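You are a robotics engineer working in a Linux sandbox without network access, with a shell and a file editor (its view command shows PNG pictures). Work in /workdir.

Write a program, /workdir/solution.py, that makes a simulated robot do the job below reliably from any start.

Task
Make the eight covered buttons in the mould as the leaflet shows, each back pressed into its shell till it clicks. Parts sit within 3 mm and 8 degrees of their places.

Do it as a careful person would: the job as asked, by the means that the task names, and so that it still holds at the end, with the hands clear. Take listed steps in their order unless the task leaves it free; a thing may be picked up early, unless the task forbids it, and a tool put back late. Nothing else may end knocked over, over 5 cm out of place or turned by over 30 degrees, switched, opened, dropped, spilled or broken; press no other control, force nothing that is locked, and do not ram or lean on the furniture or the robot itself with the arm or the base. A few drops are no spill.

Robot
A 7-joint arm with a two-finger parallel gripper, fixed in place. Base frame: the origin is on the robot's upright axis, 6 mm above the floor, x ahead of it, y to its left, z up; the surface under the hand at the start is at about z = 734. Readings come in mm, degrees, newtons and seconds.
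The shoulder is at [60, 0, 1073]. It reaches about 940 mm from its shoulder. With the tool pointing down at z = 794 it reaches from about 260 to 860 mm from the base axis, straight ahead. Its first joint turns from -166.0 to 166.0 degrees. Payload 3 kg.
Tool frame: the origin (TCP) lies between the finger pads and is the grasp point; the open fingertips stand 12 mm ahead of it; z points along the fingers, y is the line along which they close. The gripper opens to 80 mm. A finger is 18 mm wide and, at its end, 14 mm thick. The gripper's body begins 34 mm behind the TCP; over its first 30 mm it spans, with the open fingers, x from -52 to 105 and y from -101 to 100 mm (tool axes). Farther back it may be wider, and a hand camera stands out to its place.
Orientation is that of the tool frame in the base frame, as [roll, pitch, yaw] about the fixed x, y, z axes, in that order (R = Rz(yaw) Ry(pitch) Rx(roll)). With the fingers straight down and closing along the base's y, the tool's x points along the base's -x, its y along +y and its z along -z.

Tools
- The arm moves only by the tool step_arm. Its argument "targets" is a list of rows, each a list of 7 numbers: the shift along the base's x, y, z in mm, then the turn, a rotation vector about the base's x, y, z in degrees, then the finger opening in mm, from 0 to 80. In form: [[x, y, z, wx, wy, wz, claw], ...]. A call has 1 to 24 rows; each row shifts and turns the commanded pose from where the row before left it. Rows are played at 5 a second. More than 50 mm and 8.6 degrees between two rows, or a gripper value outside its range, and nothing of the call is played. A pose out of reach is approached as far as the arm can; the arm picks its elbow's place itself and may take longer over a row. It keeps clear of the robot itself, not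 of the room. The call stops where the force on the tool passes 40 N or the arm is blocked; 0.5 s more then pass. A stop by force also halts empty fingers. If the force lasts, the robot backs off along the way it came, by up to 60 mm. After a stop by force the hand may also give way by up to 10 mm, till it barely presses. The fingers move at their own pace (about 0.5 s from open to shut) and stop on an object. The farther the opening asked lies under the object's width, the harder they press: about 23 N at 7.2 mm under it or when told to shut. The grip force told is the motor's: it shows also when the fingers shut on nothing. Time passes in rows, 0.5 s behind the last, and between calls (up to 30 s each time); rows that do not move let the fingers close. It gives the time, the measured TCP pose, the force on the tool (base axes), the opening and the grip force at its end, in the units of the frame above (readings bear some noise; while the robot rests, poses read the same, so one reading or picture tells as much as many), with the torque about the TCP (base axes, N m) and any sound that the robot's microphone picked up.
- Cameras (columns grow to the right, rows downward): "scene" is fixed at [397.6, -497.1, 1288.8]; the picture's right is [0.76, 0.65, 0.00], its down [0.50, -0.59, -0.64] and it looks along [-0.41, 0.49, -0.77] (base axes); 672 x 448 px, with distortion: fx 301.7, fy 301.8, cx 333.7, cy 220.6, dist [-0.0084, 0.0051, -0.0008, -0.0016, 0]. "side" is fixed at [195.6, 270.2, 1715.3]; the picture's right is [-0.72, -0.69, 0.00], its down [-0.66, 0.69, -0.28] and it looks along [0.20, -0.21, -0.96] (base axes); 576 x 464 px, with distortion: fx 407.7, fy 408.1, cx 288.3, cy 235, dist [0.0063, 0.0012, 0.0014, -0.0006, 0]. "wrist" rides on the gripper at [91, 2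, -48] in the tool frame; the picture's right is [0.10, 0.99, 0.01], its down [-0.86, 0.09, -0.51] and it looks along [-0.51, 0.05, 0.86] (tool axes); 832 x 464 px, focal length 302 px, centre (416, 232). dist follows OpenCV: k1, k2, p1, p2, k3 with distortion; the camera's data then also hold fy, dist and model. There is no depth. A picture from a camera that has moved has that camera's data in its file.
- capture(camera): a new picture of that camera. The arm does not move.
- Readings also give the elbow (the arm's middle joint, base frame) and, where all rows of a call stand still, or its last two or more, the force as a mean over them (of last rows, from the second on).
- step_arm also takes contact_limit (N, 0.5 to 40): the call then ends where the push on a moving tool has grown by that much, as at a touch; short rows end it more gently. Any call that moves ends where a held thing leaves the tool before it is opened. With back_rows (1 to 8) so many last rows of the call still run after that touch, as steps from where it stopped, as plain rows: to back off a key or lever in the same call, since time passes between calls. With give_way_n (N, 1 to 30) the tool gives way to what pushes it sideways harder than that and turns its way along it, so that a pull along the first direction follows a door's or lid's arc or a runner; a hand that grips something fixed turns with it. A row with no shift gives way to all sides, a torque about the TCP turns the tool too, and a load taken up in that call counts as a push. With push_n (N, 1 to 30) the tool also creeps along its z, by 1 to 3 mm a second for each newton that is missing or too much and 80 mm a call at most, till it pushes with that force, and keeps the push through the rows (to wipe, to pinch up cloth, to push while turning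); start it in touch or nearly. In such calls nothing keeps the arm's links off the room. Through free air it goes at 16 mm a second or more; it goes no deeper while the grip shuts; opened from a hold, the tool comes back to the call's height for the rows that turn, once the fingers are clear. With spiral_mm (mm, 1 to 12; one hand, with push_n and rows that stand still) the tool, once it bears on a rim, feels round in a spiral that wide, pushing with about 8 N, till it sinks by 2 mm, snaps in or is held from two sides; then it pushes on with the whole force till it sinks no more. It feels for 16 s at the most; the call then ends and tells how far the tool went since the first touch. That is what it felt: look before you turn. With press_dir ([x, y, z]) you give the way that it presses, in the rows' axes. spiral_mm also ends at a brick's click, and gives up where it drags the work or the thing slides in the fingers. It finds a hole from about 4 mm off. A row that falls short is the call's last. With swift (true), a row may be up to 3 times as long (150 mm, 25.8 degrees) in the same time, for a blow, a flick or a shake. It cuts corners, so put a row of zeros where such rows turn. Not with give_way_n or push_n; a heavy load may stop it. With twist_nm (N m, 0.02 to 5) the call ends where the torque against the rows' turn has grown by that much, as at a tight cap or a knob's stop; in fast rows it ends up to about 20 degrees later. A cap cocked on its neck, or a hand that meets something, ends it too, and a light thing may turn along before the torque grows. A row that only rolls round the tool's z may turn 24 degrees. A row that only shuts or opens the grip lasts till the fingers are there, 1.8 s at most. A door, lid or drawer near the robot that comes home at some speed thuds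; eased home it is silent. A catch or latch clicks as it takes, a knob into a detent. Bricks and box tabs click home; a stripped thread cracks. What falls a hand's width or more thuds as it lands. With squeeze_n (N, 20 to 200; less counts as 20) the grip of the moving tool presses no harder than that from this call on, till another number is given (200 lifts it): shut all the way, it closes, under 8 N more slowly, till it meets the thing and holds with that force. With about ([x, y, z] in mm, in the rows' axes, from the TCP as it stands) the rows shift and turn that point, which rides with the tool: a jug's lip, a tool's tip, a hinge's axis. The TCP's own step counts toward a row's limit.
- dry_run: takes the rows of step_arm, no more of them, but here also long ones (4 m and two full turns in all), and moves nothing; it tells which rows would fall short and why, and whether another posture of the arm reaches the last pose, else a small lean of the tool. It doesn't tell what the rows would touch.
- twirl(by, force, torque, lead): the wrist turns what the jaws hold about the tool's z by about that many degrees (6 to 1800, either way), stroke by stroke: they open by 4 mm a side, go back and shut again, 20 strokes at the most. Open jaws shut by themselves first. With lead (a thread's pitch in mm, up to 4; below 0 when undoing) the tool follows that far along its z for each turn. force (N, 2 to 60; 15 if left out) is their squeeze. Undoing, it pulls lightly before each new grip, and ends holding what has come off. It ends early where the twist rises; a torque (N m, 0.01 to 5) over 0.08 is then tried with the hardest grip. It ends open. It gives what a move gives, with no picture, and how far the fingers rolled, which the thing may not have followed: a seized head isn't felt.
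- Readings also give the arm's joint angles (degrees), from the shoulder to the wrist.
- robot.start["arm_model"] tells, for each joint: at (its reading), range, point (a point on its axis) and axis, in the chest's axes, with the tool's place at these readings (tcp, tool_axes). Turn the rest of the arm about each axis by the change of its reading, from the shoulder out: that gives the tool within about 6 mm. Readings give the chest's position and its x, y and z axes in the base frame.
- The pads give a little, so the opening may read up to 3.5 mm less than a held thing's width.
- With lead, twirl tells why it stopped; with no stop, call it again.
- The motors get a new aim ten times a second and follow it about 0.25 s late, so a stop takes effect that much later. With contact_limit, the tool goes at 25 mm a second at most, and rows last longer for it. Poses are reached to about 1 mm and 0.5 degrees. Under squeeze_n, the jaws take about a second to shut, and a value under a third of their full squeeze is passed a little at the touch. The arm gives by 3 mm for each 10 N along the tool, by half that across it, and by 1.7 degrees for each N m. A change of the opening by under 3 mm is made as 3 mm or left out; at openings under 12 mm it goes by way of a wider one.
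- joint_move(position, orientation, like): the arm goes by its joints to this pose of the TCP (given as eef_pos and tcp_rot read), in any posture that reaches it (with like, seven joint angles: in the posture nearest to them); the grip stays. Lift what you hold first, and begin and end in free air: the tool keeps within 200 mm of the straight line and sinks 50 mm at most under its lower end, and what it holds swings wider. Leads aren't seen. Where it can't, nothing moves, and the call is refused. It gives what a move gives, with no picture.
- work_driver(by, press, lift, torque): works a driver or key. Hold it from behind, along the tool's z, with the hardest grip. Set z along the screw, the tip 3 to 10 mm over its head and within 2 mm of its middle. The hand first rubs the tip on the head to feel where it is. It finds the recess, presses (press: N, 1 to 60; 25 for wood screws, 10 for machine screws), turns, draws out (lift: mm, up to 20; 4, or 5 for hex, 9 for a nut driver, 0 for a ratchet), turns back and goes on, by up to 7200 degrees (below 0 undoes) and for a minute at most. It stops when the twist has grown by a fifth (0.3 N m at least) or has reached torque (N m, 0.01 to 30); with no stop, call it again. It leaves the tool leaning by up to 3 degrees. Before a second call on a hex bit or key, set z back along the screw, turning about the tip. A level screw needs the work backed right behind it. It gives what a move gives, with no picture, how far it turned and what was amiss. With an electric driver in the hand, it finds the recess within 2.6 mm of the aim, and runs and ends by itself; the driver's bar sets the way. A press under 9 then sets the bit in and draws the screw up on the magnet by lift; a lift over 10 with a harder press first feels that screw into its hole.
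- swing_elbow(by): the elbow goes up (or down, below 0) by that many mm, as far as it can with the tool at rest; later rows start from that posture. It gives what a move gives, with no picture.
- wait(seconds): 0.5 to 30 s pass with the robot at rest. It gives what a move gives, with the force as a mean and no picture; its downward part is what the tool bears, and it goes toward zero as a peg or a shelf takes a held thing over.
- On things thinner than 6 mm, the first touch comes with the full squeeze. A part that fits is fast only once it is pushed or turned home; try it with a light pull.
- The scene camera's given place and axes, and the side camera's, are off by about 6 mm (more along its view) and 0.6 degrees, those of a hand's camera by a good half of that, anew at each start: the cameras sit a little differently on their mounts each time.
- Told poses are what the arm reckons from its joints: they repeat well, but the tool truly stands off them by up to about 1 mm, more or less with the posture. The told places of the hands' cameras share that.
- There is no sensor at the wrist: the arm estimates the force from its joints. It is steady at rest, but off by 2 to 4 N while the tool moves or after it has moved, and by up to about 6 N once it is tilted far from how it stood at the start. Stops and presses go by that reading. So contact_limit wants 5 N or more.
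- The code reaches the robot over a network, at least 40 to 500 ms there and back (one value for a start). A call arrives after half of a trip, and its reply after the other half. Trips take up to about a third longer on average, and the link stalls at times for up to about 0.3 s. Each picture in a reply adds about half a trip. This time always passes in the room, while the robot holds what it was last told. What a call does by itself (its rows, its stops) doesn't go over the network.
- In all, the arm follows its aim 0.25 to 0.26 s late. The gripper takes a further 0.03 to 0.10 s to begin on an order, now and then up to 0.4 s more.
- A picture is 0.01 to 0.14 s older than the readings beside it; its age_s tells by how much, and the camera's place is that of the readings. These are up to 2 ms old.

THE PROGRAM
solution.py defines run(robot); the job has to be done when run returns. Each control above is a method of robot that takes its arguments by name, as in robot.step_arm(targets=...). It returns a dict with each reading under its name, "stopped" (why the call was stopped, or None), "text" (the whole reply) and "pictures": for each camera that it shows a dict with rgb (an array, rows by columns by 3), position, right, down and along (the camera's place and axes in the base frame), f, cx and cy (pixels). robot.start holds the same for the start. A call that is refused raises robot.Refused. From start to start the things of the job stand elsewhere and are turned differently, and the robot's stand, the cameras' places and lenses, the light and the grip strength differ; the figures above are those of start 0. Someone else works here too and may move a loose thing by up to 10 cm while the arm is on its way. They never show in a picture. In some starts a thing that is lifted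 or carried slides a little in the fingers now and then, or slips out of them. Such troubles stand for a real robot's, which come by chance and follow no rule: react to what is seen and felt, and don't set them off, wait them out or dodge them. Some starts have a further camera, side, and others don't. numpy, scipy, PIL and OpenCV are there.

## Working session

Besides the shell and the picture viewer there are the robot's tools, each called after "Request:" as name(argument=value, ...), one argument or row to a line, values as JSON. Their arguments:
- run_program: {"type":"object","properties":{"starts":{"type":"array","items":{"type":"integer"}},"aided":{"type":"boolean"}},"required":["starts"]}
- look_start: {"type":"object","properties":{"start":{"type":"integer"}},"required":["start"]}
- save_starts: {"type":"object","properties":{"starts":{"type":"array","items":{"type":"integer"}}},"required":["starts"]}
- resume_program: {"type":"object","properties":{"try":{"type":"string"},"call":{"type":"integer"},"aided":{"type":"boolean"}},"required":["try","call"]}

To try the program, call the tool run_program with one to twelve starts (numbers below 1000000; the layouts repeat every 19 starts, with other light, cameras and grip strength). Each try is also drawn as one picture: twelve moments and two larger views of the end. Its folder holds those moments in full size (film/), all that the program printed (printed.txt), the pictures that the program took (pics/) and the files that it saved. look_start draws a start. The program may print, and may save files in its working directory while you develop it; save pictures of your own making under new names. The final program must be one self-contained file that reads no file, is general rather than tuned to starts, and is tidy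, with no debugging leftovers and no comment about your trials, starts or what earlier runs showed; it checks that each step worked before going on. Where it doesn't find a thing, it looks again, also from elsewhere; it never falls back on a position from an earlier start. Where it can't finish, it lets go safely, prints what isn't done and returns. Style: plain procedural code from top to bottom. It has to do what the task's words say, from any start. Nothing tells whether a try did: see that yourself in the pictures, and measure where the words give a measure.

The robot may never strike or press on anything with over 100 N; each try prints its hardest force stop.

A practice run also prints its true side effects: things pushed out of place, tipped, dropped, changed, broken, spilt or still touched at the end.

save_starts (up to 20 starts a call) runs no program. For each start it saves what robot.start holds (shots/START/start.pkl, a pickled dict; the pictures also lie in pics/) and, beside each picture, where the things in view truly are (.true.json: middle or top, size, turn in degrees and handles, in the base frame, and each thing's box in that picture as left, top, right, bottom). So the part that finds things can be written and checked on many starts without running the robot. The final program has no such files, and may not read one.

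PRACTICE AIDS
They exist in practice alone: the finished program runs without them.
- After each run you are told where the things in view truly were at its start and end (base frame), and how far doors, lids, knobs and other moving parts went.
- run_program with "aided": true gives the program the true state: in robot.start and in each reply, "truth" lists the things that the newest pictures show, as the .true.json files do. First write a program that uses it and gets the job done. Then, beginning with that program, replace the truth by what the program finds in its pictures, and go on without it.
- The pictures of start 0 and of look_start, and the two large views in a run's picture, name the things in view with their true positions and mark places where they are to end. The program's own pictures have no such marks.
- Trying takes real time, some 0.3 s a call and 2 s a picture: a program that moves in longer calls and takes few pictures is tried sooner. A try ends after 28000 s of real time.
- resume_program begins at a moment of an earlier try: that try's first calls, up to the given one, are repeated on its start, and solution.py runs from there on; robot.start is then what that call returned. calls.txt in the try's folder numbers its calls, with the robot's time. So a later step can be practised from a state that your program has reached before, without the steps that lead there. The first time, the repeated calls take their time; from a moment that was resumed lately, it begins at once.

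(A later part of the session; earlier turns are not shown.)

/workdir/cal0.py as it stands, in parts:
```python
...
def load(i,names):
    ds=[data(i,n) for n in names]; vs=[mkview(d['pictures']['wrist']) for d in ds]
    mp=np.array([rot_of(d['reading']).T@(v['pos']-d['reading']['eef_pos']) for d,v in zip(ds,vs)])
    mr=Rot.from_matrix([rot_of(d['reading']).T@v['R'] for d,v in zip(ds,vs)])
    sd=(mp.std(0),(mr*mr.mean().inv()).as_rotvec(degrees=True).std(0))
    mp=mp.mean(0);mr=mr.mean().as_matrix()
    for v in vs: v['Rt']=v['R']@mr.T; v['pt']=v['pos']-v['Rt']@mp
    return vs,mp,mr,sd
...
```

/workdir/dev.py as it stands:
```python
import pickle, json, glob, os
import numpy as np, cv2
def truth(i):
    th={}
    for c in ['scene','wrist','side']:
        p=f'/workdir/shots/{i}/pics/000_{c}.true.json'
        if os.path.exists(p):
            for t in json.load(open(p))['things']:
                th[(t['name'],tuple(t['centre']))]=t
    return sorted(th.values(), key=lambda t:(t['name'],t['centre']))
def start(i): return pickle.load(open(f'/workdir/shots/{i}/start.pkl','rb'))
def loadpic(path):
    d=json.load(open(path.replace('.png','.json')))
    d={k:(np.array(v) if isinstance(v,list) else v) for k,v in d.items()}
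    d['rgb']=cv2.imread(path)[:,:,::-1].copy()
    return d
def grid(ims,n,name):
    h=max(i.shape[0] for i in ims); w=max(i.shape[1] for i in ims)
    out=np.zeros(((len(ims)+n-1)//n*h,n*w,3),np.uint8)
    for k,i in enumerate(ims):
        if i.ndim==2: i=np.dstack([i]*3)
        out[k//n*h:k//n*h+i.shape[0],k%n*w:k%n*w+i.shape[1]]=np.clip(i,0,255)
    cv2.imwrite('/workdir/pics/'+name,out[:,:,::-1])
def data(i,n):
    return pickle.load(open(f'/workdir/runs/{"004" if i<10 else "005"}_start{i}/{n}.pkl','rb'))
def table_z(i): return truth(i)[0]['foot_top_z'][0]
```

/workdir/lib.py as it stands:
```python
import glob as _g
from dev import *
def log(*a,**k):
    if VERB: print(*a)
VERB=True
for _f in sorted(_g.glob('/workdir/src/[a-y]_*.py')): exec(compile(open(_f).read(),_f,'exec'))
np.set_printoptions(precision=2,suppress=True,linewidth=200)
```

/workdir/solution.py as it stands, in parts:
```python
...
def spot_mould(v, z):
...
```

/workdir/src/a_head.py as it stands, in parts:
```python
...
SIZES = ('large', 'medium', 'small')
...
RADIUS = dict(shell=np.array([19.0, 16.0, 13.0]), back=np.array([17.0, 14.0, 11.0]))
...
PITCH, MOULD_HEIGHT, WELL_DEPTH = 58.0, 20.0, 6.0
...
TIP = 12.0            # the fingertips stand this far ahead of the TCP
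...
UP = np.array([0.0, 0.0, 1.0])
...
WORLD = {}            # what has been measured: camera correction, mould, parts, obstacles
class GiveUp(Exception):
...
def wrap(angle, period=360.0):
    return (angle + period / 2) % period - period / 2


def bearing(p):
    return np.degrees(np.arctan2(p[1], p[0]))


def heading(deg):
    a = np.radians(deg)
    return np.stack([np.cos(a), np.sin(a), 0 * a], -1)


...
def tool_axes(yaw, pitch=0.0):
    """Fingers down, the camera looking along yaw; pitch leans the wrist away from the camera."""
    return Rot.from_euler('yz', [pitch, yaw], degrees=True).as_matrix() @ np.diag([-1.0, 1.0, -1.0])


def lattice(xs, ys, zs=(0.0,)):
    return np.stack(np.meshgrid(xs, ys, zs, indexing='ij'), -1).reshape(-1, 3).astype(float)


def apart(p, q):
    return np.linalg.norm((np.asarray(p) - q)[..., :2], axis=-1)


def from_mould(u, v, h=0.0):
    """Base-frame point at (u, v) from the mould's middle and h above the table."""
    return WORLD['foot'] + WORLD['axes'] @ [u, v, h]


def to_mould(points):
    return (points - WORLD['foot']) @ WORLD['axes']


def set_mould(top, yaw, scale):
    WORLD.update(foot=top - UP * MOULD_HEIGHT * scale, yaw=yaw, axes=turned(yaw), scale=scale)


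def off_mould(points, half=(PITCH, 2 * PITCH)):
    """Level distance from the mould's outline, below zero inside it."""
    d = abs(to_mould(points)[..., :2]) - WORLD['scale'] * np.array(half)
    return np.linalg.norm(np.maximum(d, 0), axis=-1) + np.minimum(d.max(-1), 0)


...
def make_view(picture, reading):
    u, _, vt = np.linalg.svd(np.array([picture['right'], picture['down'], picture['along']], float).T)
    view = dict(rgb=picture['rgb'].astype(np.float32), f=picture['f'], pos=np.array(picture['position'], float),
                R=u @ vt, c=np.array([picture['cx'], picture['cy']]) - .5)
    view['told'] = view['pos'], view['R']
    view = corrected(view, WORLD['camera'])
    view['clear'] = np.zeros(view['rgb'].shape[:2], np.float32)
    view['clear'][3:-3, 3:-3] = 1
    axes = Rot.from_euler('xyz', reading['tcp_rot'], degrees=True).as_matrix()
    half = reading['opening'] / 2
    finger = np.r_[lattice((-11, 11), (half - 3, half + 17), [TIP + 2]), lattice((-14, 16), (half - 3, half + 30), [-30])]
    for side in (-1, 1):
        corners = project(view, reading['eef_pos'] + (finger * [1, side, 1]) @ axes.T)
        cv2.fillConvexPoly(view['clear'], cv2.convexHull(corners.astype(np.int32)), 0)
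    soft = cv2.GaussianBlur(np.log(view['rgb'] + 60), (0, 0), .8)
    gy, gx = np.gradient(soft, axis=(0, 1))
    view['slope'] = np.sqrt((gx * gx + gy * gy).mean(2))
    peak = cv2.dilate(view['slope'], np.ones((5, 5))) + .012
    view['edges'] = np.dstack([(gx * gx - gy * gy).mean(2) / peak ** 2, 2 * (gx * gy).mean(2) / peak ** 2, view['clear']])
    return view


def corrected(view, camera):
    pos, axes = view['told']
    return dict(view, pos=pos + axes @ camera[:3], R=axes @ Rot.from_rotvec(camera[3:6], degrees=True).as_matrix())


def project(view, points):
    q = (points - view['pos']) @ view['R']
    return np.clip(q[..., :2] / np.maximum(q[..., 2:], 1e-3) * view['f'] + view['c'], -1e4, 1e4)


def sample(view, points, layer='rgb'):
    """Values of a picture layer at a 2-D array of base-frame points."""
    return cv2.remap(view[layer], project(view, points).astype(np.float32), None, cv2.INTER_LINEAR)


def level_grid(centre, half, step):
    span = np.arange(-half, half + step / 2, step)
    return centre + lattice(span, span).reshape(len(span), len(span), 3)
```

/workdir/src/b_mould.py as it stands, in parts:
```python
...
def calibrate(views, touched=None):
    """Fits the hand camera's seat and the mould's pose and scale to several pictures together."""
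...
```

View /workdir/pics/t.png

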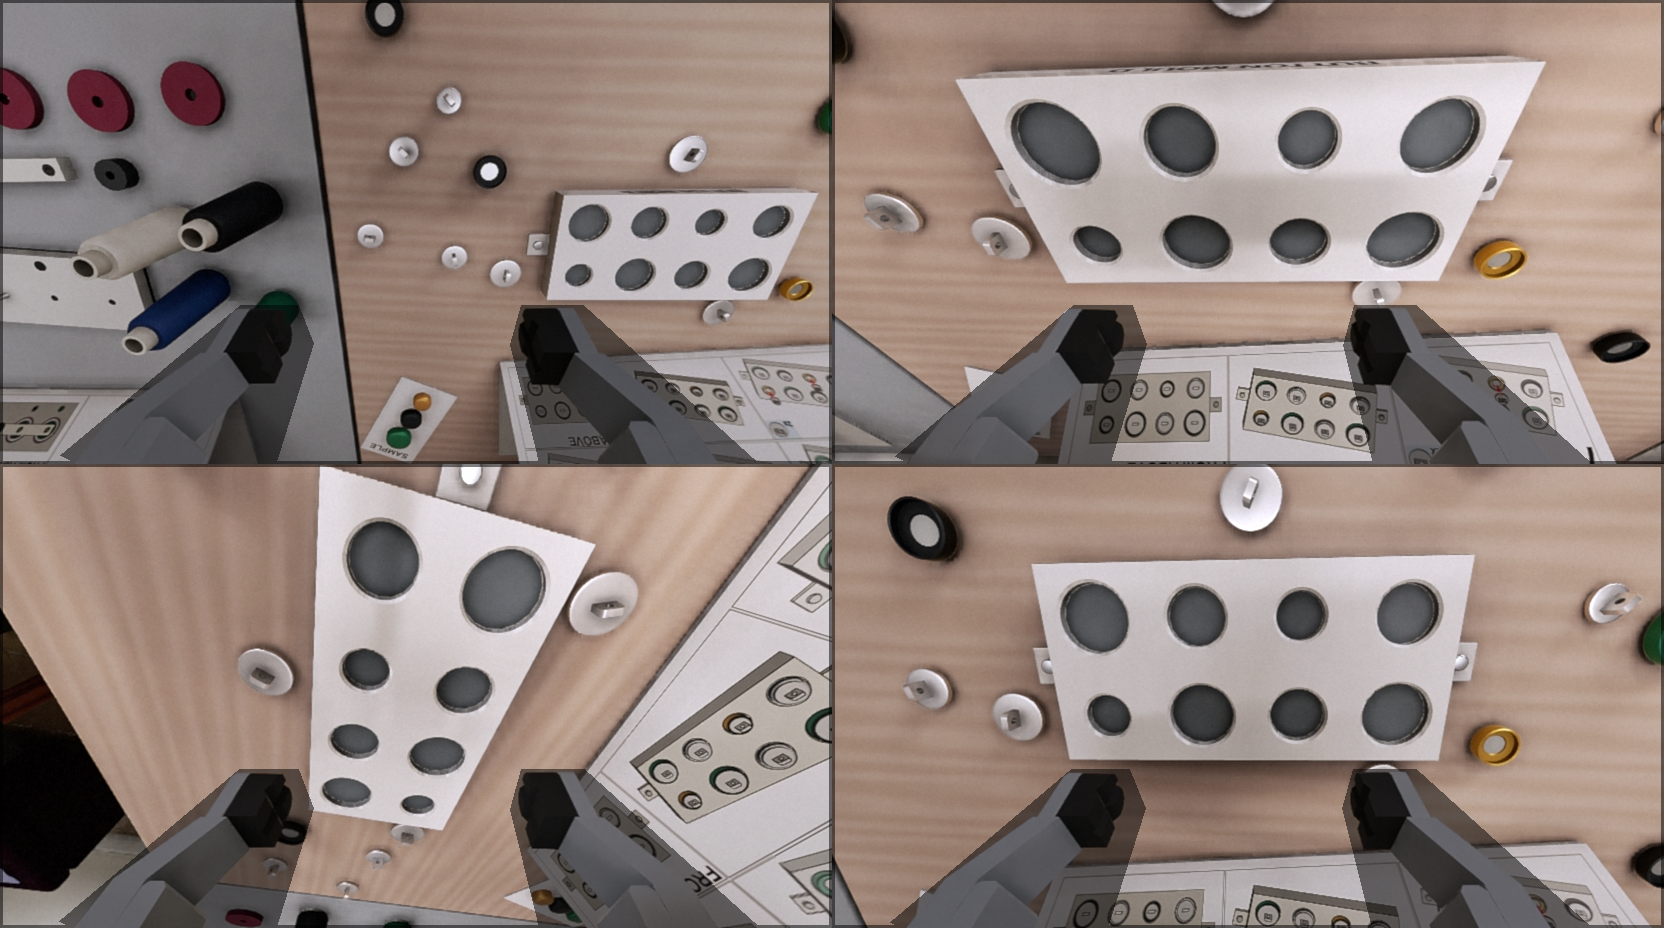

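```bash
cd /workdir; python3 - <<'E'
s=open('src/a_head.py').read()
s=s.replace("np.r_[lattice((-11, 11), (half - 3, half + 17), [TIP + 2]), lattice((-14, 16), (half - 3, half + 30), [-30])]",
"np.r_[lattice((-10, 10), (half - 1, half + 17), [TIP + 1]), lattice((-14, 14), (half - 1, half + 31), (-18, -34))]")
open('src/a_head.py','w').write(s)
E
cat > src/c_parts.py <<'E'


# ---------------------------------------------------------------- the parts

def edge_support(view, points, tangents):
    """How clearly the picture shows an edge along each tangent (0 to 1), and whether the point is in sight."""
    field = sample(view, points, 'edges')
    run = (project(view, points + .1 * tangents) - project(view, points)) @ [1, 1j]
    run = (run / (abs(run) + 1e-9)) ** 2
    ray = view['pos'] - points
    rise = from_mould(0, 0, MOULD_HEIGHT * WORLD['scale'])[2] - points[..., 2:]
    behind_mould = (rise[..., 0] > 4) & (off_mould(points + ray * rise / ray[..., 2:]) < 1)
    seen = (field[..., 2] > .99) & ~behind_mould
    return np.sqrt(np.maximum(field[..., 0] * run.real + field[..., 1] * run.imag, 0)) * seen, seen


def round_edges(view, part):
    """The circles that an upright part shows to this camera: points from its foot, and tangents."""
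    radius = RADIUS[part['kind']][part['size']]
    if part['kind'] == 'back':
        arcs = [(radius - .1, 2.8, 0, 360, 7.5)]
    else:
        arcs = [(radius / 2, 5.7, 0, 360, 12), (radius - .1, 10.5, 90, 270, 7.5), (radius - .2, 3, -80, 81, 10)]
    facing = bearing(view['pos'] - part['at'])
    rows = np.array([(r, h, facing + a) for r, h, first, last, step in arcs for a in np.arange(first, last, step)])
    return WORLD['scale'] * (rows[:, :1] * heading(rows[:, 2]) + rows[:, 1:2] * UP), heading(rows[:, 2] + 90)


def match(views, part, places):
    """How well the pictures show the part at each of these places (0 to 1)."""
    total, count = 0, 0
    for view in views:
        points, tangents = round_edges(view, part)
        support, seen = edge_support(view, places[:, None] + points, tangents)
        total, count = total + support.mean(1), count + seen.mean(1)
    return total / np.maximum(count, .4)


def settle(views, part, reach=3.0):
    """The part moved, by up to reach, to where it fits the pictures best."""
    for half, step in ((reach, .75), (.6, .15)):
        places = level_grid(part['at'], half, step).reshape(-1, 3)
        score = match(views, part, places)
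        part = dict(part, at=places[score.argmax()], score=score.max())
    return part


def shank_yaw(views, part):
    """The direction of a back's shank, a plate with round corners and a hole."""
    yaws = np.arange(0, 180, 2.0)
    profile = [(s * 6, h, 90 - s * 90) for s in (-1, 1) for h in np.arange(3.5, 11.6)]
    profile += [(x, 14.5, 90) for x in np.arange(-3, 3.1)] + [(x, 2.9, -90) for x in np.arange(-5.5, 6)]
    profile += [(3 * np.sign(90 - a) + 3 * heading(a)[0], 11.5 + 3 * heading(a)[1], a) for a in (22, 45, 68, 112, 135, 158)]
    rim = len(profile)
    profile += [(2 * heading(a)[0], 9.3 + 2 * heading(a)[1], a) for a in range(0, 360, 45)]
    x, h, angle = np.array(profile).T[..., None]
    along, across = heading(yaws)[:, None], heading(yaws + 90)[:, None]
    out = np.cos(np.radians(angle)) * along + np.sin(np.radians(angle)) * UP
    total = 0
    for view in views:
        ray = view['pos'] - part['at']
        distance = np.linalg.norm(ray)
        front, end = across * np.sign(across @ ray)[..., None], along * np.sign(along @ ray)[..., None]
        lines = [(x * along + h * UP + 2 * front, np.cross(out, across), True),
                 (x * along + h * UP - 2 * front, np.cross(out, across), (out @ ray > 0) & (np.arange(len(x)) < rim)),
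                 (6 * end + 2.9 * UP + np.arange(-1.5, 2)[:, None] * across, across, True)]
        for points, tangents, shown in lines:
            support, seen = edge_support(view, part['at'] + WORLD['scale'] * points, tangents)
            length = np.linalg.norm(np.cross(tangents, ray), axis=-1) / distance
            total = total + ((support - .3 * seen) * shown * length).sum(1) / distance
    return yaws[total.argmax()]


def looks_like(views, part):
    """A shell has a pale middle in a coloured or dark ring; a back is bare metal all over."""
    radius = RADIUS[part['kind']][part['size']]
    round_about = heading(np.arange(0, 360, 15.0))
    height = 6 if part['kind'] == 'shell' else 3
    points = part['at'] + WORLD['scale'] * (np.array([.3, .72])[:, None, None] * radius * round_about + height * UP)
    colours = np.concatenate([sample(view, points) for view in views], axis=1) / WORLD['white']
    seen = np.concatenate([edge_support(view, points, round_about)[1] for view in views], axis=1)
    if not seen.any(1).all():
        return False
    middle, ring = (np.median(colours[k][seen[k]], axis=0) for k in (0, 1))
    part['dbg'] = np.round([middle.min() / ring.min(), ring.min() / ring.max(), ring.min()], 2)
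    if part['kind'] == 'shell':
        return middle.min() > 1.6 * ring.min()
    return middle.min() < 1.6 * ring.min() and ring.min() > max(.7 * ring.max(), .3)


def ring_map(view, grid, step):
    """For each cell, how well a circle of any part's size is seen round it, and how much of that is in sight."""
    field = sample(view, grid, 'edges')
    gx, gy = np.gradient(cv2.GaussianBlur(np.log(sample(view, grid) + 60), (0, 0), .8), axis=(0, 1))
    peak = (cv2.dilate(np.sqrt((gx * gx + gy * gy).mean(2)), np.ones((3, 3))) + .012) ** 2
    seen = (field[..., 2] > .99).astype(np.float32)
    twice_cos, twice_sin = (gx * gx - gy * gy).mean(2) / peak * seen, 2 * (gx * gy).mean(2) / peak * seen
    offset = level_grid(np.zeros(3), 22 * step, step) @ [1, 1j, 0]
    best = 0
    for radius in WORLD['scale'] * np.r_[RADIUS['shell'] / 2, RADIUS['back']]:
        ring = np.maximum(1 - abs(abs(offset) - radius) / step, 0)
        ring = ring / ring.sum() * np.exp(2j * np.angle(offset))
        best = np.maximum(best, cv2.filter2D(twice_cos, -1, ring.real) + cv2.filter2D(twice_sin, -1, ring.imag))
    return best * seen, seen


def find_parts(views, centre, half):
    """All upright shells and backs that stand at the height of centre, within half of it."""
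    grid = level_grid(centre + 4.2 * UP, half, 1.0)
    total, count = np.sum([ring_map(view, grid, 1.0) for view in views], axis=0)
    rings = total / np.maximum(count, min(len(views), 2))
    peaks = (rings > .1) & (rings == cv2.dilate(rings, np.ones((15, 15))))
    parts = []
    for place in grid[peaks][np.argsort(-rings[peaks])[:50]] - 4.2 * UP:
        if centre[2] < WORLD['foot'][2] + 10 and off_mould(place) < 5:
            continue
        fits = [settle(views, dict(kind=kind, size=size, at=place), 2.25) for kind in RADIUS for size in range(3)]
        fits = [fit for fit in fits if fit['score'] > .36 and looks_like(views, fit)]
        if fits:
            parts.append(max(fits, key=lambda fit: fit['score']))
            parts[-1]['second'] = sorted([0] + [fit['score'] for fit in fits])[-2]
            parts[-1]['ring'] = rings[tuple(np.round((place - grid[0, 0])[:2]).astype(int))]
    parts.sort(key=lambda part: -part['score'])
    parts = [part for k, part in enumerate(parts) if all(apart(part['at'], other['at']) > 18 for other in parts[:k])]
    return [dict(part, yaw=shank_yaw(views, part) if part['kind'] == 'back' else 0.0) for part in parts]
E
cat > t3.py <<'E'
from lib import *
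import time,sys
W=pickle.load(open('W.pkl','rb'))
rows=[]
for i in range(19):
    WORLD.clear(); WORLD.update(W[i]); t=time.time()
    vs=[make_view(d['pictures']['wrist'],d['reading']) for d in [data(i,n) for n in ['s0','s1','s2','c3','c2']]]
    WORLD['white']=np.median(sample(vs[0],level_grid(from_mould(0,0,20),8,1)),axis=(0,1))
    ps=find_parts(vs,WORLD['foot'],420)
    T=truth(i); used=set()
    for p in ps:
        k=np.argmin([apart(p['at'],t['centre']) for t in T]); t_=T[k]
        d=p['at'][:2]-t_['centre'][:2]
        if np.hypot(*d)>6: print(i,'FP',p['kind'],p['size'],to_mould(p['at']).round(),round(p['score'],2),p['dbg'],p['ring'].round(2)); continue
        used.add(k)
        if t_['name']!=f"{SIZES[p['size']]} button {p['kind']}": print(i,'WRONG',t_['name'],p)
        rows.append([p['kind']=='back',p['size'],p['score'],p['score']-p['second'],p['ring'],*d,wrap(p['yaw']-t_['yaw'],180)*(p['kind']=='back'),*p['dbg']])
    for k,t_ in enumerate(T):
        if k not in used: print(i,'MISS',t_['name'],to_mould(np.array(t_['centre'])).round())
    print(i,len(T),round(time.time()-t,1))
rows=np.array(rows)
for b in (0,1):
    for s in range(3):
        r=rows[(rows[:,0]==b)&(rows[:,1]==s)]; print(b,s); print(np.percentile(r[:,2:],[0,5,50,95,100],axis=0))
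E
python3 t3.py
```

```text
0 MISS large button back [-123. -201.    7.]
0 MISS large button back [ 77. 171.   7.]
0 MISS large button back [ 106. -133.    7.]
0 MISS large button shell [-197. -280.    6.]
0 MISS large button shell [-131.  317.    6.]
0 MISS large button shell [-44. 200.   6.]
0 MISS medium button back [-158.  203.    7.]
0 MISS medium button back [-129. -108.    7.]
0 MISS medium button back [  18. -269.    7.]
0 MISS medium button shell [-93. 267.   6.]
0 MISS medium button shell [  26. -214.    6.]
0 MISS medium button shell [111. 118.   6.]
0 MISS small button back [ 22. 170.   7.]
0 MISS small button back [ 59. 260.   7.]
0 MISS small button shell [ -74. -247.    6.]
0 MISS small button shell [ 107. -225.    6.]
0 16 3.4
1 MISS large button back [-188.   56.    8.]
1 MISS large button back [-139. -277.    8.]
1 MISS large button back [ 111. -184.    8.]
1 MISS large button shell [  5. 271.   6.]
1 MISS large button shell [-66. 130.   6.]
1 MISS large button shell [  87. -251.    6.]
1 MISS medium button back [-200. -292.    8.]
1 MISS medium button back [173. 158.   8.]
1 MISS medium button back [ -21. -229.    8.]
1 MISS medium button shell [-166.  108.    6.]
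1 MISS medium button shell [ -5. 207.   6.]
1 MISS medium button shell [ 54. 175.   6.]
1 MISS small button back [ -50. -291.    8.]
1 MISS small button back [  28. -224.    8.]
1 MISS small button shell [-176.  269.    6.]
1 MISS small button shell [ 46. 315.   6.]
1 16 3.4
2 MISS large button back [-118. -152.    7.]
2 MISS large button back [ -15. -182.    7.]
2 MISS large button back [-206.  233.    7.]
2 MISS large button shell [-90. 148.   5.]
2 MISS large button shell [-46. 266.   5.]
2 MISS large button shell [ 92. 170.   5.]
2 MISS medium button back [-118. -209.    7.]
2 MISS medium button back [-165.   36.    7.]
2 MISS medium button back [ 111. -122.    7.]
2 MISS medium button shell [  72. -252.    5.]
2 MISS medium button shell [ 86. 112.   5.]
2 MISS medium button shell [105. 329.   5.]
2 MISS small button back [-127. -295.    7.]
2 MISS small button back [  27. -262.    7.]
2 MISS small button shell [-199.   83.    5.]
2 MISS small button shell [  9. 299.   5.]
2 16 3.5
3 MISS large button back [-163.  217.    8.]
3 MISS large button back [-103. -322.    8.]
3 MISS large button back [ 102. -203.    8.]
3 MISS large button shell [105. 225.   6.]
3 MISS large button shell [ -11. -256.    6.]
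3 MISS large button shell [ 124. -107.    6.]
3 MISS medium button back [-26. 262.   8.]
3 MISS medium button back [ 43. 342.   8.]
3 MISS medium button back [ -66. -238.    8.]
3 MISS medium button shell [-176.  151.    6.]
3 MISS medium button shell [-91. 223.   6.]
3 MISS medium button shell [-99.   8.   6.]
3 MISS small button back [ 12. 209.   8.]
3 MISS small button back [-147.  -31.    8.]
3 MISS small button shell [-162.  268.    6.]
3 MISS small button shell [  93. -253.    6.]
3 16 3.5
4 MISS large button back [-149. -218.    8.]
4 MISS large button back [-74. 201.   8.]
4 MISS large button back [ 134. -227.    8.]
4 MISS large button shell [  38. -283.    6.]
4 MISS large button shell [  95. -266.    6.]
4 MISS large button shell [ 99. 312.   6.]
4 MISS medium button back [-151.  197.    8.]
4 MISS medium button back [ -1. 181.   8.]
4 MISS medium button back [121. -25.   8.]
4 MISS medium button shell [-124.  -89.    6.]
4 MISS medium button shell [-146.   48.    6.]
4 MISS medium button shell [-116.  284.    6.]
4 MISS small button back [-175.  -42.    8.]
4 MISS small button back [111. 223.   8.]
4 MISS small button shell [-83. 127.   6.]
4 MISS small button shell [  8. 224.   6.]
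4 16 3.5
5 MISS large button back [-138.  -61.    7.]
5 MISS large button back [  95. -193.    7.]
5 MISS large button back [  92. -313.    7.]
5 MISS large button shell [ 42. 323.   5.]
5 MISS large button shell [-68. 134.   5.]
5 MISS large button shell [ 93. 261.   5.]
5 MISS medium button back [-126. -276.    7.]
5 MISS medium button back [  15. -278.    7.]
5 MISS medium button back [ 111. -118.    7.]
5 MISS medium button shell [-133.  169.    5.]
5 MISS medium button shell [-100.  215.    5.]
5 MISS medium button shell [ 49. 212.   5.]
5 MISS small button back [-82. -39.   7.]
5 MISS small button back [ -94. -229.    7.]
5 MISS small button shell [-52. 292.   5.]
5 MISS small button shell [ 95. 142.   5.]
5 16 3.7
6 MISS large button back [-167. -201.    8.]
6 MISS large button back [-114.  191.    8.]
6 MISS large button back [ 125. -126.    8.]
6 MISS large button shell [-168.   73.    7.]
6 MISS large button shell [  42. -234.    7.]
6 MISS large button shell [144. 108.   7.]
6 MISS medium button back [-120.   52.    8.]
6 MISS medium button back [ -50. -146.    8.]
6 MISS medium button back [  58. -319.    8.]
6 MISS medium button shell [-83. 101.   7.]
6 MISS medium button shell [-43. 196.   7.]
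6 MISS medium button shell [ 45. 168.   7.]
6 MISS small button back [-139. -309.    8.]
6 MISS small button back [ 96. 254.   8.]
6 MISS small button shell [-218.  211.    7.]
6 MISS small button shell [-125. -273.    7.]
6 16 3.6
7 MISS large button back [-157.  272.    7.]
7 MISS large button back [-45. 161.   7.]
7 MISS large button back [117. 146.   7.]
7 MISS large button shell [-166.  -65.    5.]
7 MISS large button shell [  47. -240.    5.]
7 MISS large button shell [ 52. 247.   5.]
7 MISS medium button back [-121. -141.    7.]
7 MISS medium button back [-107.  -51.    7.]
7 MISS medium button back [ 61. 324.   7.]
7 MISS medium button shell [-148.  148.    5.]
7 MISS medium button shell [-96. 203.   5.]
7 MISS medium button shell [  46. -187.    5.]
7 MISS small button back [-210. -182.    7.]
7 MISS small button back [ 118. -167.    7.]
7 MISS small button shell [ -90. -308.    5.]
7 MISS small button shell [ 68. 187.   5.]
7 16 3.6
8 MISS large button back [-166.  256.    8.]
8 MISS large button back [-117. -270.    8.]
8 MISS large button back [ -90. -133.    8.]
8 MISS large button shell [-44. 203.   6.]
8 MISS large button shell [ 31. 183.   6.]
8 MISS large button shell [156. 182.   6.]
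8 MISS medium button back [-157. -224.    8.]
8 MISS medium button back [  48. -335.    8.]
8 MISS medium button back [ 101. -167.    8.]
8 MISS medium button shell [-134.  215.    6.]
8 MISS medium button shell [ 86. 182.   6.]
8 MISS medium button shell [ 96. 132.   6.]
8 MISS small button back [-186. -131.    8.]
8 MISS small button back [  18. -184.    8.]
8 MISS small button shell [-136.  116.    6.]
8 MISS small button shell [-96. 103.   6.]
8 16 3.6
9 MISS large button back [-121.  267.    7.]
9 MISS large button back [-123.  -74.    7.]
9 MISS large button back [-84.  -5.   7.]
9 MISS large button shell [-138.  105.    6.]
9 MISS large button shell [  45. -188.    6.]
9 MISS large button shell [103. -68.   6.]
9 MISS medium button back [-180. -142.    7.]
9 MISS medium button back [136. 235.   7.]
9 MISS medium button back [ 119. -165.    7.]
9 MISS medium button shell [-171.  284.    6.]
9 MISS medium button shell [-26. 160.   6.]
9 MISS medium button shell [ 46. 316.   6.]
9 MISS small button back [-187.   50.    7.]
9 MISS small button back [ -28. -238.    7.]
9 MISS small button shell [-184.  -27.    6.]
9 MISS small button shell [175. 112.   6.]
9 16 3.4
10 MISS large button back [-175.    3.    7.]
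10 MISS large button back [-167. -160.    7.]
10 MISS large button back [ 126. -181.    7.]
10 MISS large button shell [-180.  212.    5.]
10 MISS large button shell [-80. 306.   5.]
10 MISS large button shell [-181.  122.    5.]
10 MISS medium button back [-117.  -43.    7.]
10 MISS medium button back [  60. -172.    7.]
10 MISS medium button back [ 102. -264.    7.]
10 MISS medium button shell [  6. 318.   5.]
10 MISS medium button shell [-92. 119.   5.]
10 MISS medium button shell [ 52. 141.   5.]
10 MISS small button back [ -50. -192.    7.]
10 MISS small button back [ -91. -270.    7.]
10 MISS small button shell [-115.  177.    5.]
10 MISS small button shell [ 88. 288.   5.]
10 16 3.7
11 MISS large button back [-139.  -78.    8.]
11 MISS large button back [  -7. -331.    8.]
11 MISS large button back [ 125. -233.    8.]
11 MISS large button shell [-159.  114.    7.]
11 MISS large button shell [-130.  232.    7.]
11 MISS large button shell [-64. 154.   7.]
11 MISS medium button back [ -72. -233.    8.]
11 MISS medium button back [  25. -194.    8.]
11 MISS medium button back [ 127. -183.    8.]
11 MISS medium button shell [ 72. 190.   7.]
11 MISS medium button shell [125. 302.   7.]
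11 MISS medium button shell [100. 124.   7.]
11 MISS small button back [-203. -229.    8.]
11 MISS small button back [-65. 300.   8.]
11 MISS small button shell [-159. -166.    7.]
11 MISS small button shell [ -2. 273.   7.]
11 16 3.6
12 MISS large button back [-127. -146.    8.]
12 MISS large button back [119. -63.   8.]
12 MISS large button back [111. 194.   8.]
12 MISS large button shell [-159.  264.    6.]
12 MISS large button shell [ 117. -174.    6.]
12 MISS large button shell [ 36. 182.   6.]
12 MISS medium button back [-172.  168.    8.]
12 MISS medium button back [-72. 142.   8.]
12 MISS medium button back [ 22. 317.   8.]
12 MISS medium button shell [ -76. -301.    6.]
12 MISS medium button shell [   3. -196.    6.]
12 MISS medium button shell [ 97. 293.   6.]
12 MISS small button back [-191. -243.    8.]
12 MISS small button back [  72. -320.    8.]
12 MISS small button shell [-138. -200.    6.]
12 MISS small button shell [-75. 247.   6.]
12 16 3.8
13 MISS large button back [-179. -194.    6.]
13 MISS large button back [ -72. -259.    6.]
13 MISS large button back [  66. -190.    6.]
13 MISS large button shell [-95. 179.   5.]
13 MISS large button shell [-21. 199.   5.]
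13 MISS large button shell [ 27. 312.   5.]
13 MISS medium button back [ -14. -242.    6.]
13 MISS medium button back [ 129. -276.    6.]
13 MISS medium button back [-147.  251.    6.]
13 MISS medium button shell [-124.  128.    5.]
13 MISS medium button shell [  6. 270.   5.]
13 MISS medium button shell [105. 136.   5.]
13 MISS small button back [-116. -155.    6.]
13 MISS small button back [-100.    1.    6.]
13 MISS small button shell [  63. -252.    5.]
13 MISS small button shell [-76. 315.   5.]
13 16 3.8
14 MISS large button back [-192.  192.    7.]
14 MISS large button back [-196. -198.    7.]
14 MISS large button back [-130. -167.    7.]
14 MISS large button shell [-158.  139.    6.]
14 MISS large button shell [-101.  182.    6.]
14 MISS large button shell [ -6. 325.   6.]
14 MISS medium button back [ -53. -170.    7.]
14 MISS medium button back [ -88. -285.    7.]
14 MISS medium button back [ 147. -190.    7.]
14 MISS medium button shell [-130.  236.    6.]
14 MISS medium button shell [ 29. 173.   6.]
14 MISS medium button shell [ 93. 172.   6.]
14 MISS small button back [-143.  -35.    7.]
14 MISS small button back [  18. -202.    7.]
14 MISS small button shell [109. 305.   6.]
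14 MISS small button shell [ 129. -271.    6.]
14 16 3.6
15 MISS large button back [-146.  -55.    8.]
15 MISS large button back [-186.  264.    8.]
15 MISS large button back [ 87. 299.   8.]
15 MISS large button shell [-106. -290.    6.]
15 MISS large button shell [ -20. -162.    6.]
15 MISS large button shell [ 77. 182.   6.]
15 MISS medium button back [-132.    1.    8.]
15 MISS medium button back [-139.  215.    8.]
15 MISS medium button back [ 181. -172.    8.]
15 MISS medium button shell [-121. -166.    6.]
15 MISS medium button shell [-77. 173.   6.]
15 MISS medium button shell [ 116. -229.    6.]
15 MISS small button back [ 25. 174.   8.]
15 MISS small button back [ 20. 243.   8.]
15 MISS small button shell [ -94. -102.    6.]
15 MISS small button shell [-91. 277.   6.]
15 16 3.8
16 MISS large button back [-140.  104.    6.]
16 MISS large button back [-121. -120.    6.]
16 MISS large button back [-171. -343.    6.]
16 MISS large button shell [-27. 304.   4.]
16 MISS large button shell [-181.  179.    4.]
16 MISS large button shell [ 146. -247.    4.]
16 MISS medium button back [-100. -241.    6.]
16 MISS medium button back [  61. -194.    6.]
16 MISS medium button back [  67. -318.    6.]
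16 MISS medium button shell [-39. 199.   4.]
16 MISS medium button shell [ 26. 208.   4.]
16 MISS medium button shell [111. 240.   4.]
16 MISS small button back [-143.   36.    6.]
16 MISS small button back [  -4. -159.    6.]
16 MISS small button shell [-100.  286.    4.]
16 MISS small button shell [ 75. 306.   4.]
16 16 3.9
17 MISS large button back [-123. -198.    8.]
17 MISS large button back [ -34. -187.    8.]
17 MISS large button back [ 28. 312.   8.]
17 MISS large button shell [-204.  178.    6.]
17 MISS large button shell [-171.  223.    6.]
17 MISS large button shell [111. 311.   6.]
17 MISS medium button back [-101.  346.    8.]
17 MISS medium button back [-71. 195.   8.]
17 MISS medium button back [ 110. -321.    8.]
17 MISS medium button shell [ 51. 262.   6.]
17 MISS medium button shell [ 109. -278.    6.]
17 MISS medium button shell [ 128. -126.    6.]
17 MISS small button back [-137. -295.    8.]
17 MISS small button back [-126.  194.    8.]
17 MISS small button shell [ -96. -130.    6.]
17 MISS small button shell [ -69. -273.    6.]
17 16 3.7
18 MISS large button back [-95.   2.   8.]
18 MISS large button back [  36. -163.    8.]
18 MISS large button back [89. 93.  8.]
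18 MISS large button shell [-162.  191.    6.]
18 MISS large button shell [-131.  130.    6.]
18 MISS large button shell [-16. 260.   6.]
18 MISS medium button back [-102. -276.    8.]
18 MISS medium button back [ -11. -315.    8.]
18 MISS medium button back [  15. -222.    8.]
18 MISS medium button shell [-215. -288.    6.]
18 MISS medium button shell [ -82. -191.    6.]
18 MISS medium button shell [153. 307.   6.]
18 MISS small button back [-147. -232.    8.]
18 MISS small button back [-34. 214.   8.]
18 MISS small button shell [-135.  261.    6.]
18 MISS small button shell [ 56. 164.   6.]
18 16 3.7Traceback (most recent call last):
  File "/workdir/t3.py", line 24, in <module>
    r=rows[(rows[:,0]==b)&(rows[:,1]==s)]; print(b,s); print(np.percentile(r[:,2:],[0,5,50,95,100],axis=0))
            ~~~~^^^^^
IndexError: too many indices for array: array is 1-dimensional, but 2 were indexed
```

```bash
cd /workdir; python3 - <<'E'
s=open('src/c_parts.py').read()
s=s.replace("""    run = (run / (abs(run) + 1e-9)) ** 2
""","""    across = (1j * run / (abs(run) + 1e-9)) ** 2
""").replace("field[..., 0] * run.real + field[..., 1] * run.imag","field[..., 0] * across.real + field[..., 1] * across.imag")
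open('src/c_parts.py','w').write(s)
E
sed -i 's/^    print(i,len(T).*//' t3.py; python3 t3.py | tail -70
```

```text
14 FP back 2 [253. 100.   0.] 0.36 [0.97 0.92 0.89] 0.24
15 FP back 2 [194. 209.   0.] 0.43 [0.99 0.98 1.15] 0.31
15 FP back 2 [208. -81.   0.] 0.43 [1.11 0.94 0.83] 0.29
15 FP back 1 [250. -57.   0.] 0.42 [1.16 0.94 0.72] 0.24
15 FP back 2 [242. 228.   0.] 0.41 [0.79 0.96 0.98] 0.3
15 FP back 2 [  -5. -132.    0.] 0.39 [1.12 0.99 0.65] 0.26
15 FP back 1 [251.  12.   0.] 0.37 [0.95 0.96 0.87] 0.29
15 FP back 2 [212.  86.   0.] 0.36 [1.   0.96 0.93] 0.29
15 MISS large button back [-186.  264.    8.]
16 FP back 2 [246. 215.   0.] 0.43 [0.91 0.91 0.7 ] 0.34
16 FP back 1 [201.  42.   0.] 0.42 [1.22 0.91 0.68] 0.32
16 FP back 2 [189. 170.   0.] 0.42 [1.01 0.98 0.9 ] 0.31
16 FP back 2 [251. 249.   0.] 0.41 [1.   0.98 0.91] 0.27
16 FP shell 1 [ 260. -280.    0.] 0.4 [1.95 0.95 0.08] 0.28
16 FP back 2 [215. 254.   0.] 0.39 [1.1  0.92 0.76] 0.28
16 FP back 2 [191. -30.   0.] 0.38 [0.94 0.86 0.64] 0.26
16 FP back 2 [229. -96.   0.] 0.37 [1.41 0.85 0.48] 0.43
16 FP back 2 [199. 197.   0.] 0.37 [1.15 0.92 0.72] 0.3
16 FP back 2 [237.  37.   0.] 0.36 [1.45 0.88 0.6 ] 0.3
17 FP back 2 [218. 246.   0.] 0.63 [1.54 0.91 0.56] 0.25
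17 FP back 2 [240.  43.   0.] 0.5 [0.69 0.9  0.73] 0.38
17 FP back 2 [211. 191.   0.] 0.48 [1.39 0.91 0.62] 0.23
17 FP back 2 [209. 164.   0.] 0.44 [1.01 0.97 0.84] 0.25
17 FP back 2 [240.  73.   0.] 0.43 [1.04 0.9  0.58] 0.39
17 FP back 2 [213. 216.   0.] 0.4 [0.94 0.71 0.62] 0.23
17 FP back 2 [  -4. -120.    0.] 0.39 [1.16 0.95 0.56] 0.24
17 FP back 2 [238.  -5.   0.] 0.37 [1.16 0.91 0.73] 0.29
17 FP back 2 [ 252. -111.    0.] 0.37 [1.03 0.88 0.66] 0.23
17 FP back 0 [246. -88.   0.] 0.37 [0.94 0.89 0.66] 0.28
18 FP back 2 [209.  13.   0.] 0.43 [0.98 0.94 0.7 ] 0.37
18 FP back 2 [246. -86.   0.] 0.42 [1.31 0.93 0.53] 0.4
18 FP back 2 [ 255. -118.    0.] 0.39 [1.02 0.93 0.67] 0.3
18 FP back 2 [244. -56.   0.] 0.38 [1.16 0.93 0.61] 0.37
18 FP back 2 [228. 197.   0.] 0.37 [1.09 0.97 0.77] 0.27
0 0
[[ 0.63  0.04  0.43 -2.34 -2.05  0.    3.15  0.32  0.13]
 [ 0.66  0.08  0.46 -0.88 -1.07  0.    3.27  0.33  0.15]
 [ 0.7   0.18  0.56 -0.12 -0.07  0.    4.22  0.39  0.2 ]
 [ 0.75  0.27  0.65  0.91  0.54  0.    5.76  0.48  0.27]
 [ 0.75  0.32  0.68  1.14  0.69  0.    6.31  0.51  0.28]]
0 1
[[ 0.72  0.18  0.37 -2.04 -1.9   0.    5.18  0.81  0.06]
 [ 0.73  0.21  0.49 -1.26 -0.95  0.    5.34  0.82  0.09]
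 [ 0.76  0.3   0.58  0.02 -0.12  0.    6.6   0.93  0.13]
 [ 0.82  0.39  0.64  0.89  0.49  0.    9.46  0.98  0.18]
 [ 0.84  0.45  0.67  1.14  0.77  0.   10.18  1.    0.21]]
0 2
[[ 0.54  0.14  0.38 -1.27 -1.65  0.    2.29  0.13  0.1 ]
 [ 0.57  0.16  0.4  -1.03 -1.23  0.    2.55  0.19  0.13]
 [ 0.63  0.21  0.49 -0.11 -0.35 -0.    3.39  0.31  0.25]
 [ 0.68  0.32  0.68  0.81  0.33  0.    6.69  0.39  0.32]
 [ 0.69  0.62  0.69  0.96  0.53  0.    7.1   0.41  0.35]]
1 0
[[  0.58   0.2    0.37  -1.49  -1.42 -10.     0.52   0.94   0.57]
 [  0.6    0.24   0.42  -1.1   -1.16  -2.     0.64   0.94   0.73]
 [  0.7    0.42   0.52   0.     0.04   1.     0.82   0.97   0.9 ]
 [  0.82   0.73   0.66   1.04   1.12   4.25   0.96   0.99   1.14]
 [  0.84   0.78   0.71   1.5    1.24   8.     1.01   1.     1.2 ]]
1 1
[[ 0.47  0.05  0.22 -1.34 -1.5  -8.    0.52  0.92  0.54]
 [ 0.54  0.12  0.35 -0.89 -1.23 -4.4   0.64  0.93  0.59]
 [ 0.66  0.21  0.47  0.08 -0.17  0.    0.79  0.97  0.86]
 [ 0.79  0.33  0.62  1.16  1.06  5.2   0.94  0.99  1.15]
 [ 0.81  0.58  0.63  1.71  1.32 15.    1.01  0.99  1.19]]
1 2
[[ 0.47  0.06  0.24 -0.93 -1.58 -3.    0.53  0.89  0.59]
 [ 0.5   0.11  0.31 -0.75 -1.11 -3.    0.57  0.95  0.68]
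 [ 0.6   0.19  0.42  0.03  0.09  0.    0.76  0.98  0.86]
 [ 0.73  0.6   0.56  1.16  1.1   4.3   0.84  0.99  1.11]
 [ 0.81  0.64  0.6   1.49  1.69  8.    0.88  1.    1.15]]
```

```bash
cd /workdir; cat > src/d_arm.py <<'E'


# ---------------------------------------------------------------- the arm

def take_reading(reading):
    """Makes the measured pose the commanded one, as the robot does after a stop."""
    ARM.update(reading=reading, at=np.array(reading['eef_pos'], float),
               axes=Rot.from_euler('xyz', reading['tcp_rot'], degrees=True).as_matrix())


def wrist_yaw(at, yaw):
    """The yaw, unwound so that it lies in the wrist's range at that place."""
    return bearing(at) + 45 + wrap(yaw - bearing(at) - 45)


def hand_angles():
    return wrist_yaw(ARM['at'], bearing(ARM['axes'][:, 1]) - 90), np.degrees(np.arcsin(ARM['axes'][2, 0]))


def move(robot, to=None, yaw=None, pitch=None, claw=None, step=40.0, rest=0):
    """A straight move of the TCP in rows of at most step mm; what isn't given stays as it is."""
    start, (yaw0, pitch0) = ARM['at'], hand_angles()
    to = start if to is None else to
    yaw = yaw0 if yaw is None else wrist_yaw(to, yaw)
    pitch = pitch0 if pitch is None else pitch
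    ARM['claw'] = claw = ARM['claw'] if claw is None else float(claw)
    count = int(np.ceil(max(1, np.linalg.norm(to - start) / step, np.hypot(yaw - yaw0, pitch - pitch0) / 8)))
    rows = []
    for t in np.arange(1, count + 1) / count:
        axes = tool_axes(yaw0 + t * (yaw - yaw0), pitch0 + t * (pitch - pitch0))
        shift = np.round(start + t * (to - start) - ARM['at'], 1)
        turn = np.round(Rot.from_matrix(axes @ ARM['axes'].T).as_rotvec(degrees=True), 1)
        rows.append([*shift.tolist(), *turn.tolist(), claw])
        ARM.update(at=ARM['at'] + shift, axes=Rot.from_rotvec(turn, degrees=True).as_matrix() @ ARM['axes'])
    rows += [[0.0] * 6 + [claw]] * rest
    for first in range(0, len(rows), 24):
        ARM['reading'] = reading = robot.step_arm(targets=rows[first:first + 24])
        log('   move', np.round(to, 1), round(yaw), round(pitch), round(claw), 'e', np.round(reading['eef_pos'] - to, 1) if first + 24 >= len(rows) else '', reading['wrist_force'], reading['opening'], reading.get('heard', ''), reading['stopped'] or '')
        if reading['stopped']:
            take_reading(reading)
            break
    return reading


def at_height(place, z):
    return np.r_[place[:2], z]


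def press_down(robot, lowest, force):
    """Creeps down till the hand pushes with that force, a click is heard or lowest is reached."""
    free = move(robot, rest=2)['wrist_force'][2]
    while True:
        reading = move(robot, at_height(ARM['at'], max(ARM['at'][2] - 2, lowest)), step=1.0, rest=2)
        push, clicked = reading['wrist_force'][2] - free, any(word in str(reading.get('heard')) for word in ('snap', 'click'))
        if clicked or push > force or reading['stopped'] or ARM['at'][2] < lowest + .2:
            return dict(z=reading['eef_pos'][2], push=push, clicked=clicked)


def look(robot):
    reply = robot.capture(camera='wrist')
    keep(reply)
    return make_view(reply['pictures']['wrist'], ARM['reading'])
E
cat > src/f_setup.py <<'E'


# ---------------------------------------------------------------- getting to know the table

def find_mould(robot):
    """Swings over the table, high up, till the hand camera shows the mould."""
    glimpse = spot_mould(make_view(robot.start['pictures']['wrist'], robot.start))
    azimuths = ([bearing(glimpse['top'])] if glimpse else []) + [15, -30, 55, -10, 35, -55, 80]
    for radius in (400, 500):
        for azimuth in azimuths:
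            now = bearing(ARM['at'])
            for way in np.linspace(now, azimuth, int(abs(azimuth - now) / 40) + 2):
                move(robot, at_height(radius * heading(way), ROUGH_TOP + 320), way, 0, 80)
            spot = spot_mould(look(robot))
            if spot:
                return set_mould(spot['top'], spot['yaw'], spot['scale'])
    raise GiveUp('the mould was not found')


def survey(robot, shift=0.0):
    """Six overlapping pictures of the work place from above."""
    move(robot, from_mould(-40, 0, 215), WORLD['yaw'], 8, 80)
    views = []
    for u, v, pitch in ((20, 0, 8), (20, 230, 8), (-100, 230, 20), (-100, 0, 20), (-100, -230, 20), (20, -230, 8)):
        move(robot, from_mould(u + shift, v + shift, 215), WORLD['yaw'], pitch)
        views.append(look(robot))
    move(robot, from_mould(-40, 0, 215), WORLD['yaw'], 0)
    return views


def measure_mould(robot, views):
    """Looks at the mould from four sides and touches its top; returns all views, corrected."""
    for view in views:
        view['mould'] = spot_mould(view)
    calibrate(views)
    for side in (-80, 0, 90, 170):
        move(robot, from_mould(0, 0, 85) + 15 * heading(WORLD['yaw'] + side), WORLD['yaw'] + side)
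        views.append(look(robot))
        views[-1]['mould'] = spot_mould(views[-1])
    calibrate(views)
    contact = from_mould(0, 0, MOULD_HEIGHT * WORLD['scale'] + TIP)
    move(robot, contact + 40 * UP, WORLD['yaw'] + 45, claw=0)
    move(robot, contact + 6 * UP, step=12)
    touch = press_down(robot, contact[2] - 8, 4.5)
    move(robot, contact + 40 * UP)
    log('touch', touch, touch['z'] - contact[2])
    calibrate(views, touch['z'] - TIP if touch['push'] > 4.5 else None)
    return [corrected(view, WORLD['camera']) for view in views]
E
cat > src/z_run.py <<'E'


def run(robot):
    take_reading(robot.start)
    ARM['claw'] = 80.0
    WORLD.update(camera=np.zeros(6))
    find_mould(robot)
    views = measure_mould(robot, survey(robot))
E
cat > debug.txt <<'E'


import pickle
KEPT = [0]
def log(*a):
    with open('log.txt', 'a') as f:
        print(round(ARM['reading']['time']), *a, file=f)
def keep(reply):
    KEPT[0] += 1
    pic = reply['pictures']['wrist']
    pickle.dump(dict(pic=dict(pic, rgb=cv2.imencode('.png', pic['rgb'])[1]), reading={k: v for k, v in ARM['reading'].items() if k not in ('pictures', 'truth')}, truth=reply.get('truth'),
                     world={k: v for k, v in WORLD.items() if k != 'room'}), open(f'v{KEPT[0]}.pkl', 'wb'))
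    log('   picture', KEPT[0])
np.set_printoptions(precision=2, suppress=True, linewidth=200, legacy='1.25')
E
cat > build.sh <<'E'
cd /workdir; cat src/[a-z]_*.py debug.txt > solution.py; python3 -c "import solution"
E
sh build.sh; df -h /workdir | tail -1
```

```text
/dev/vda        252G  2.1G   80G   3% /
```

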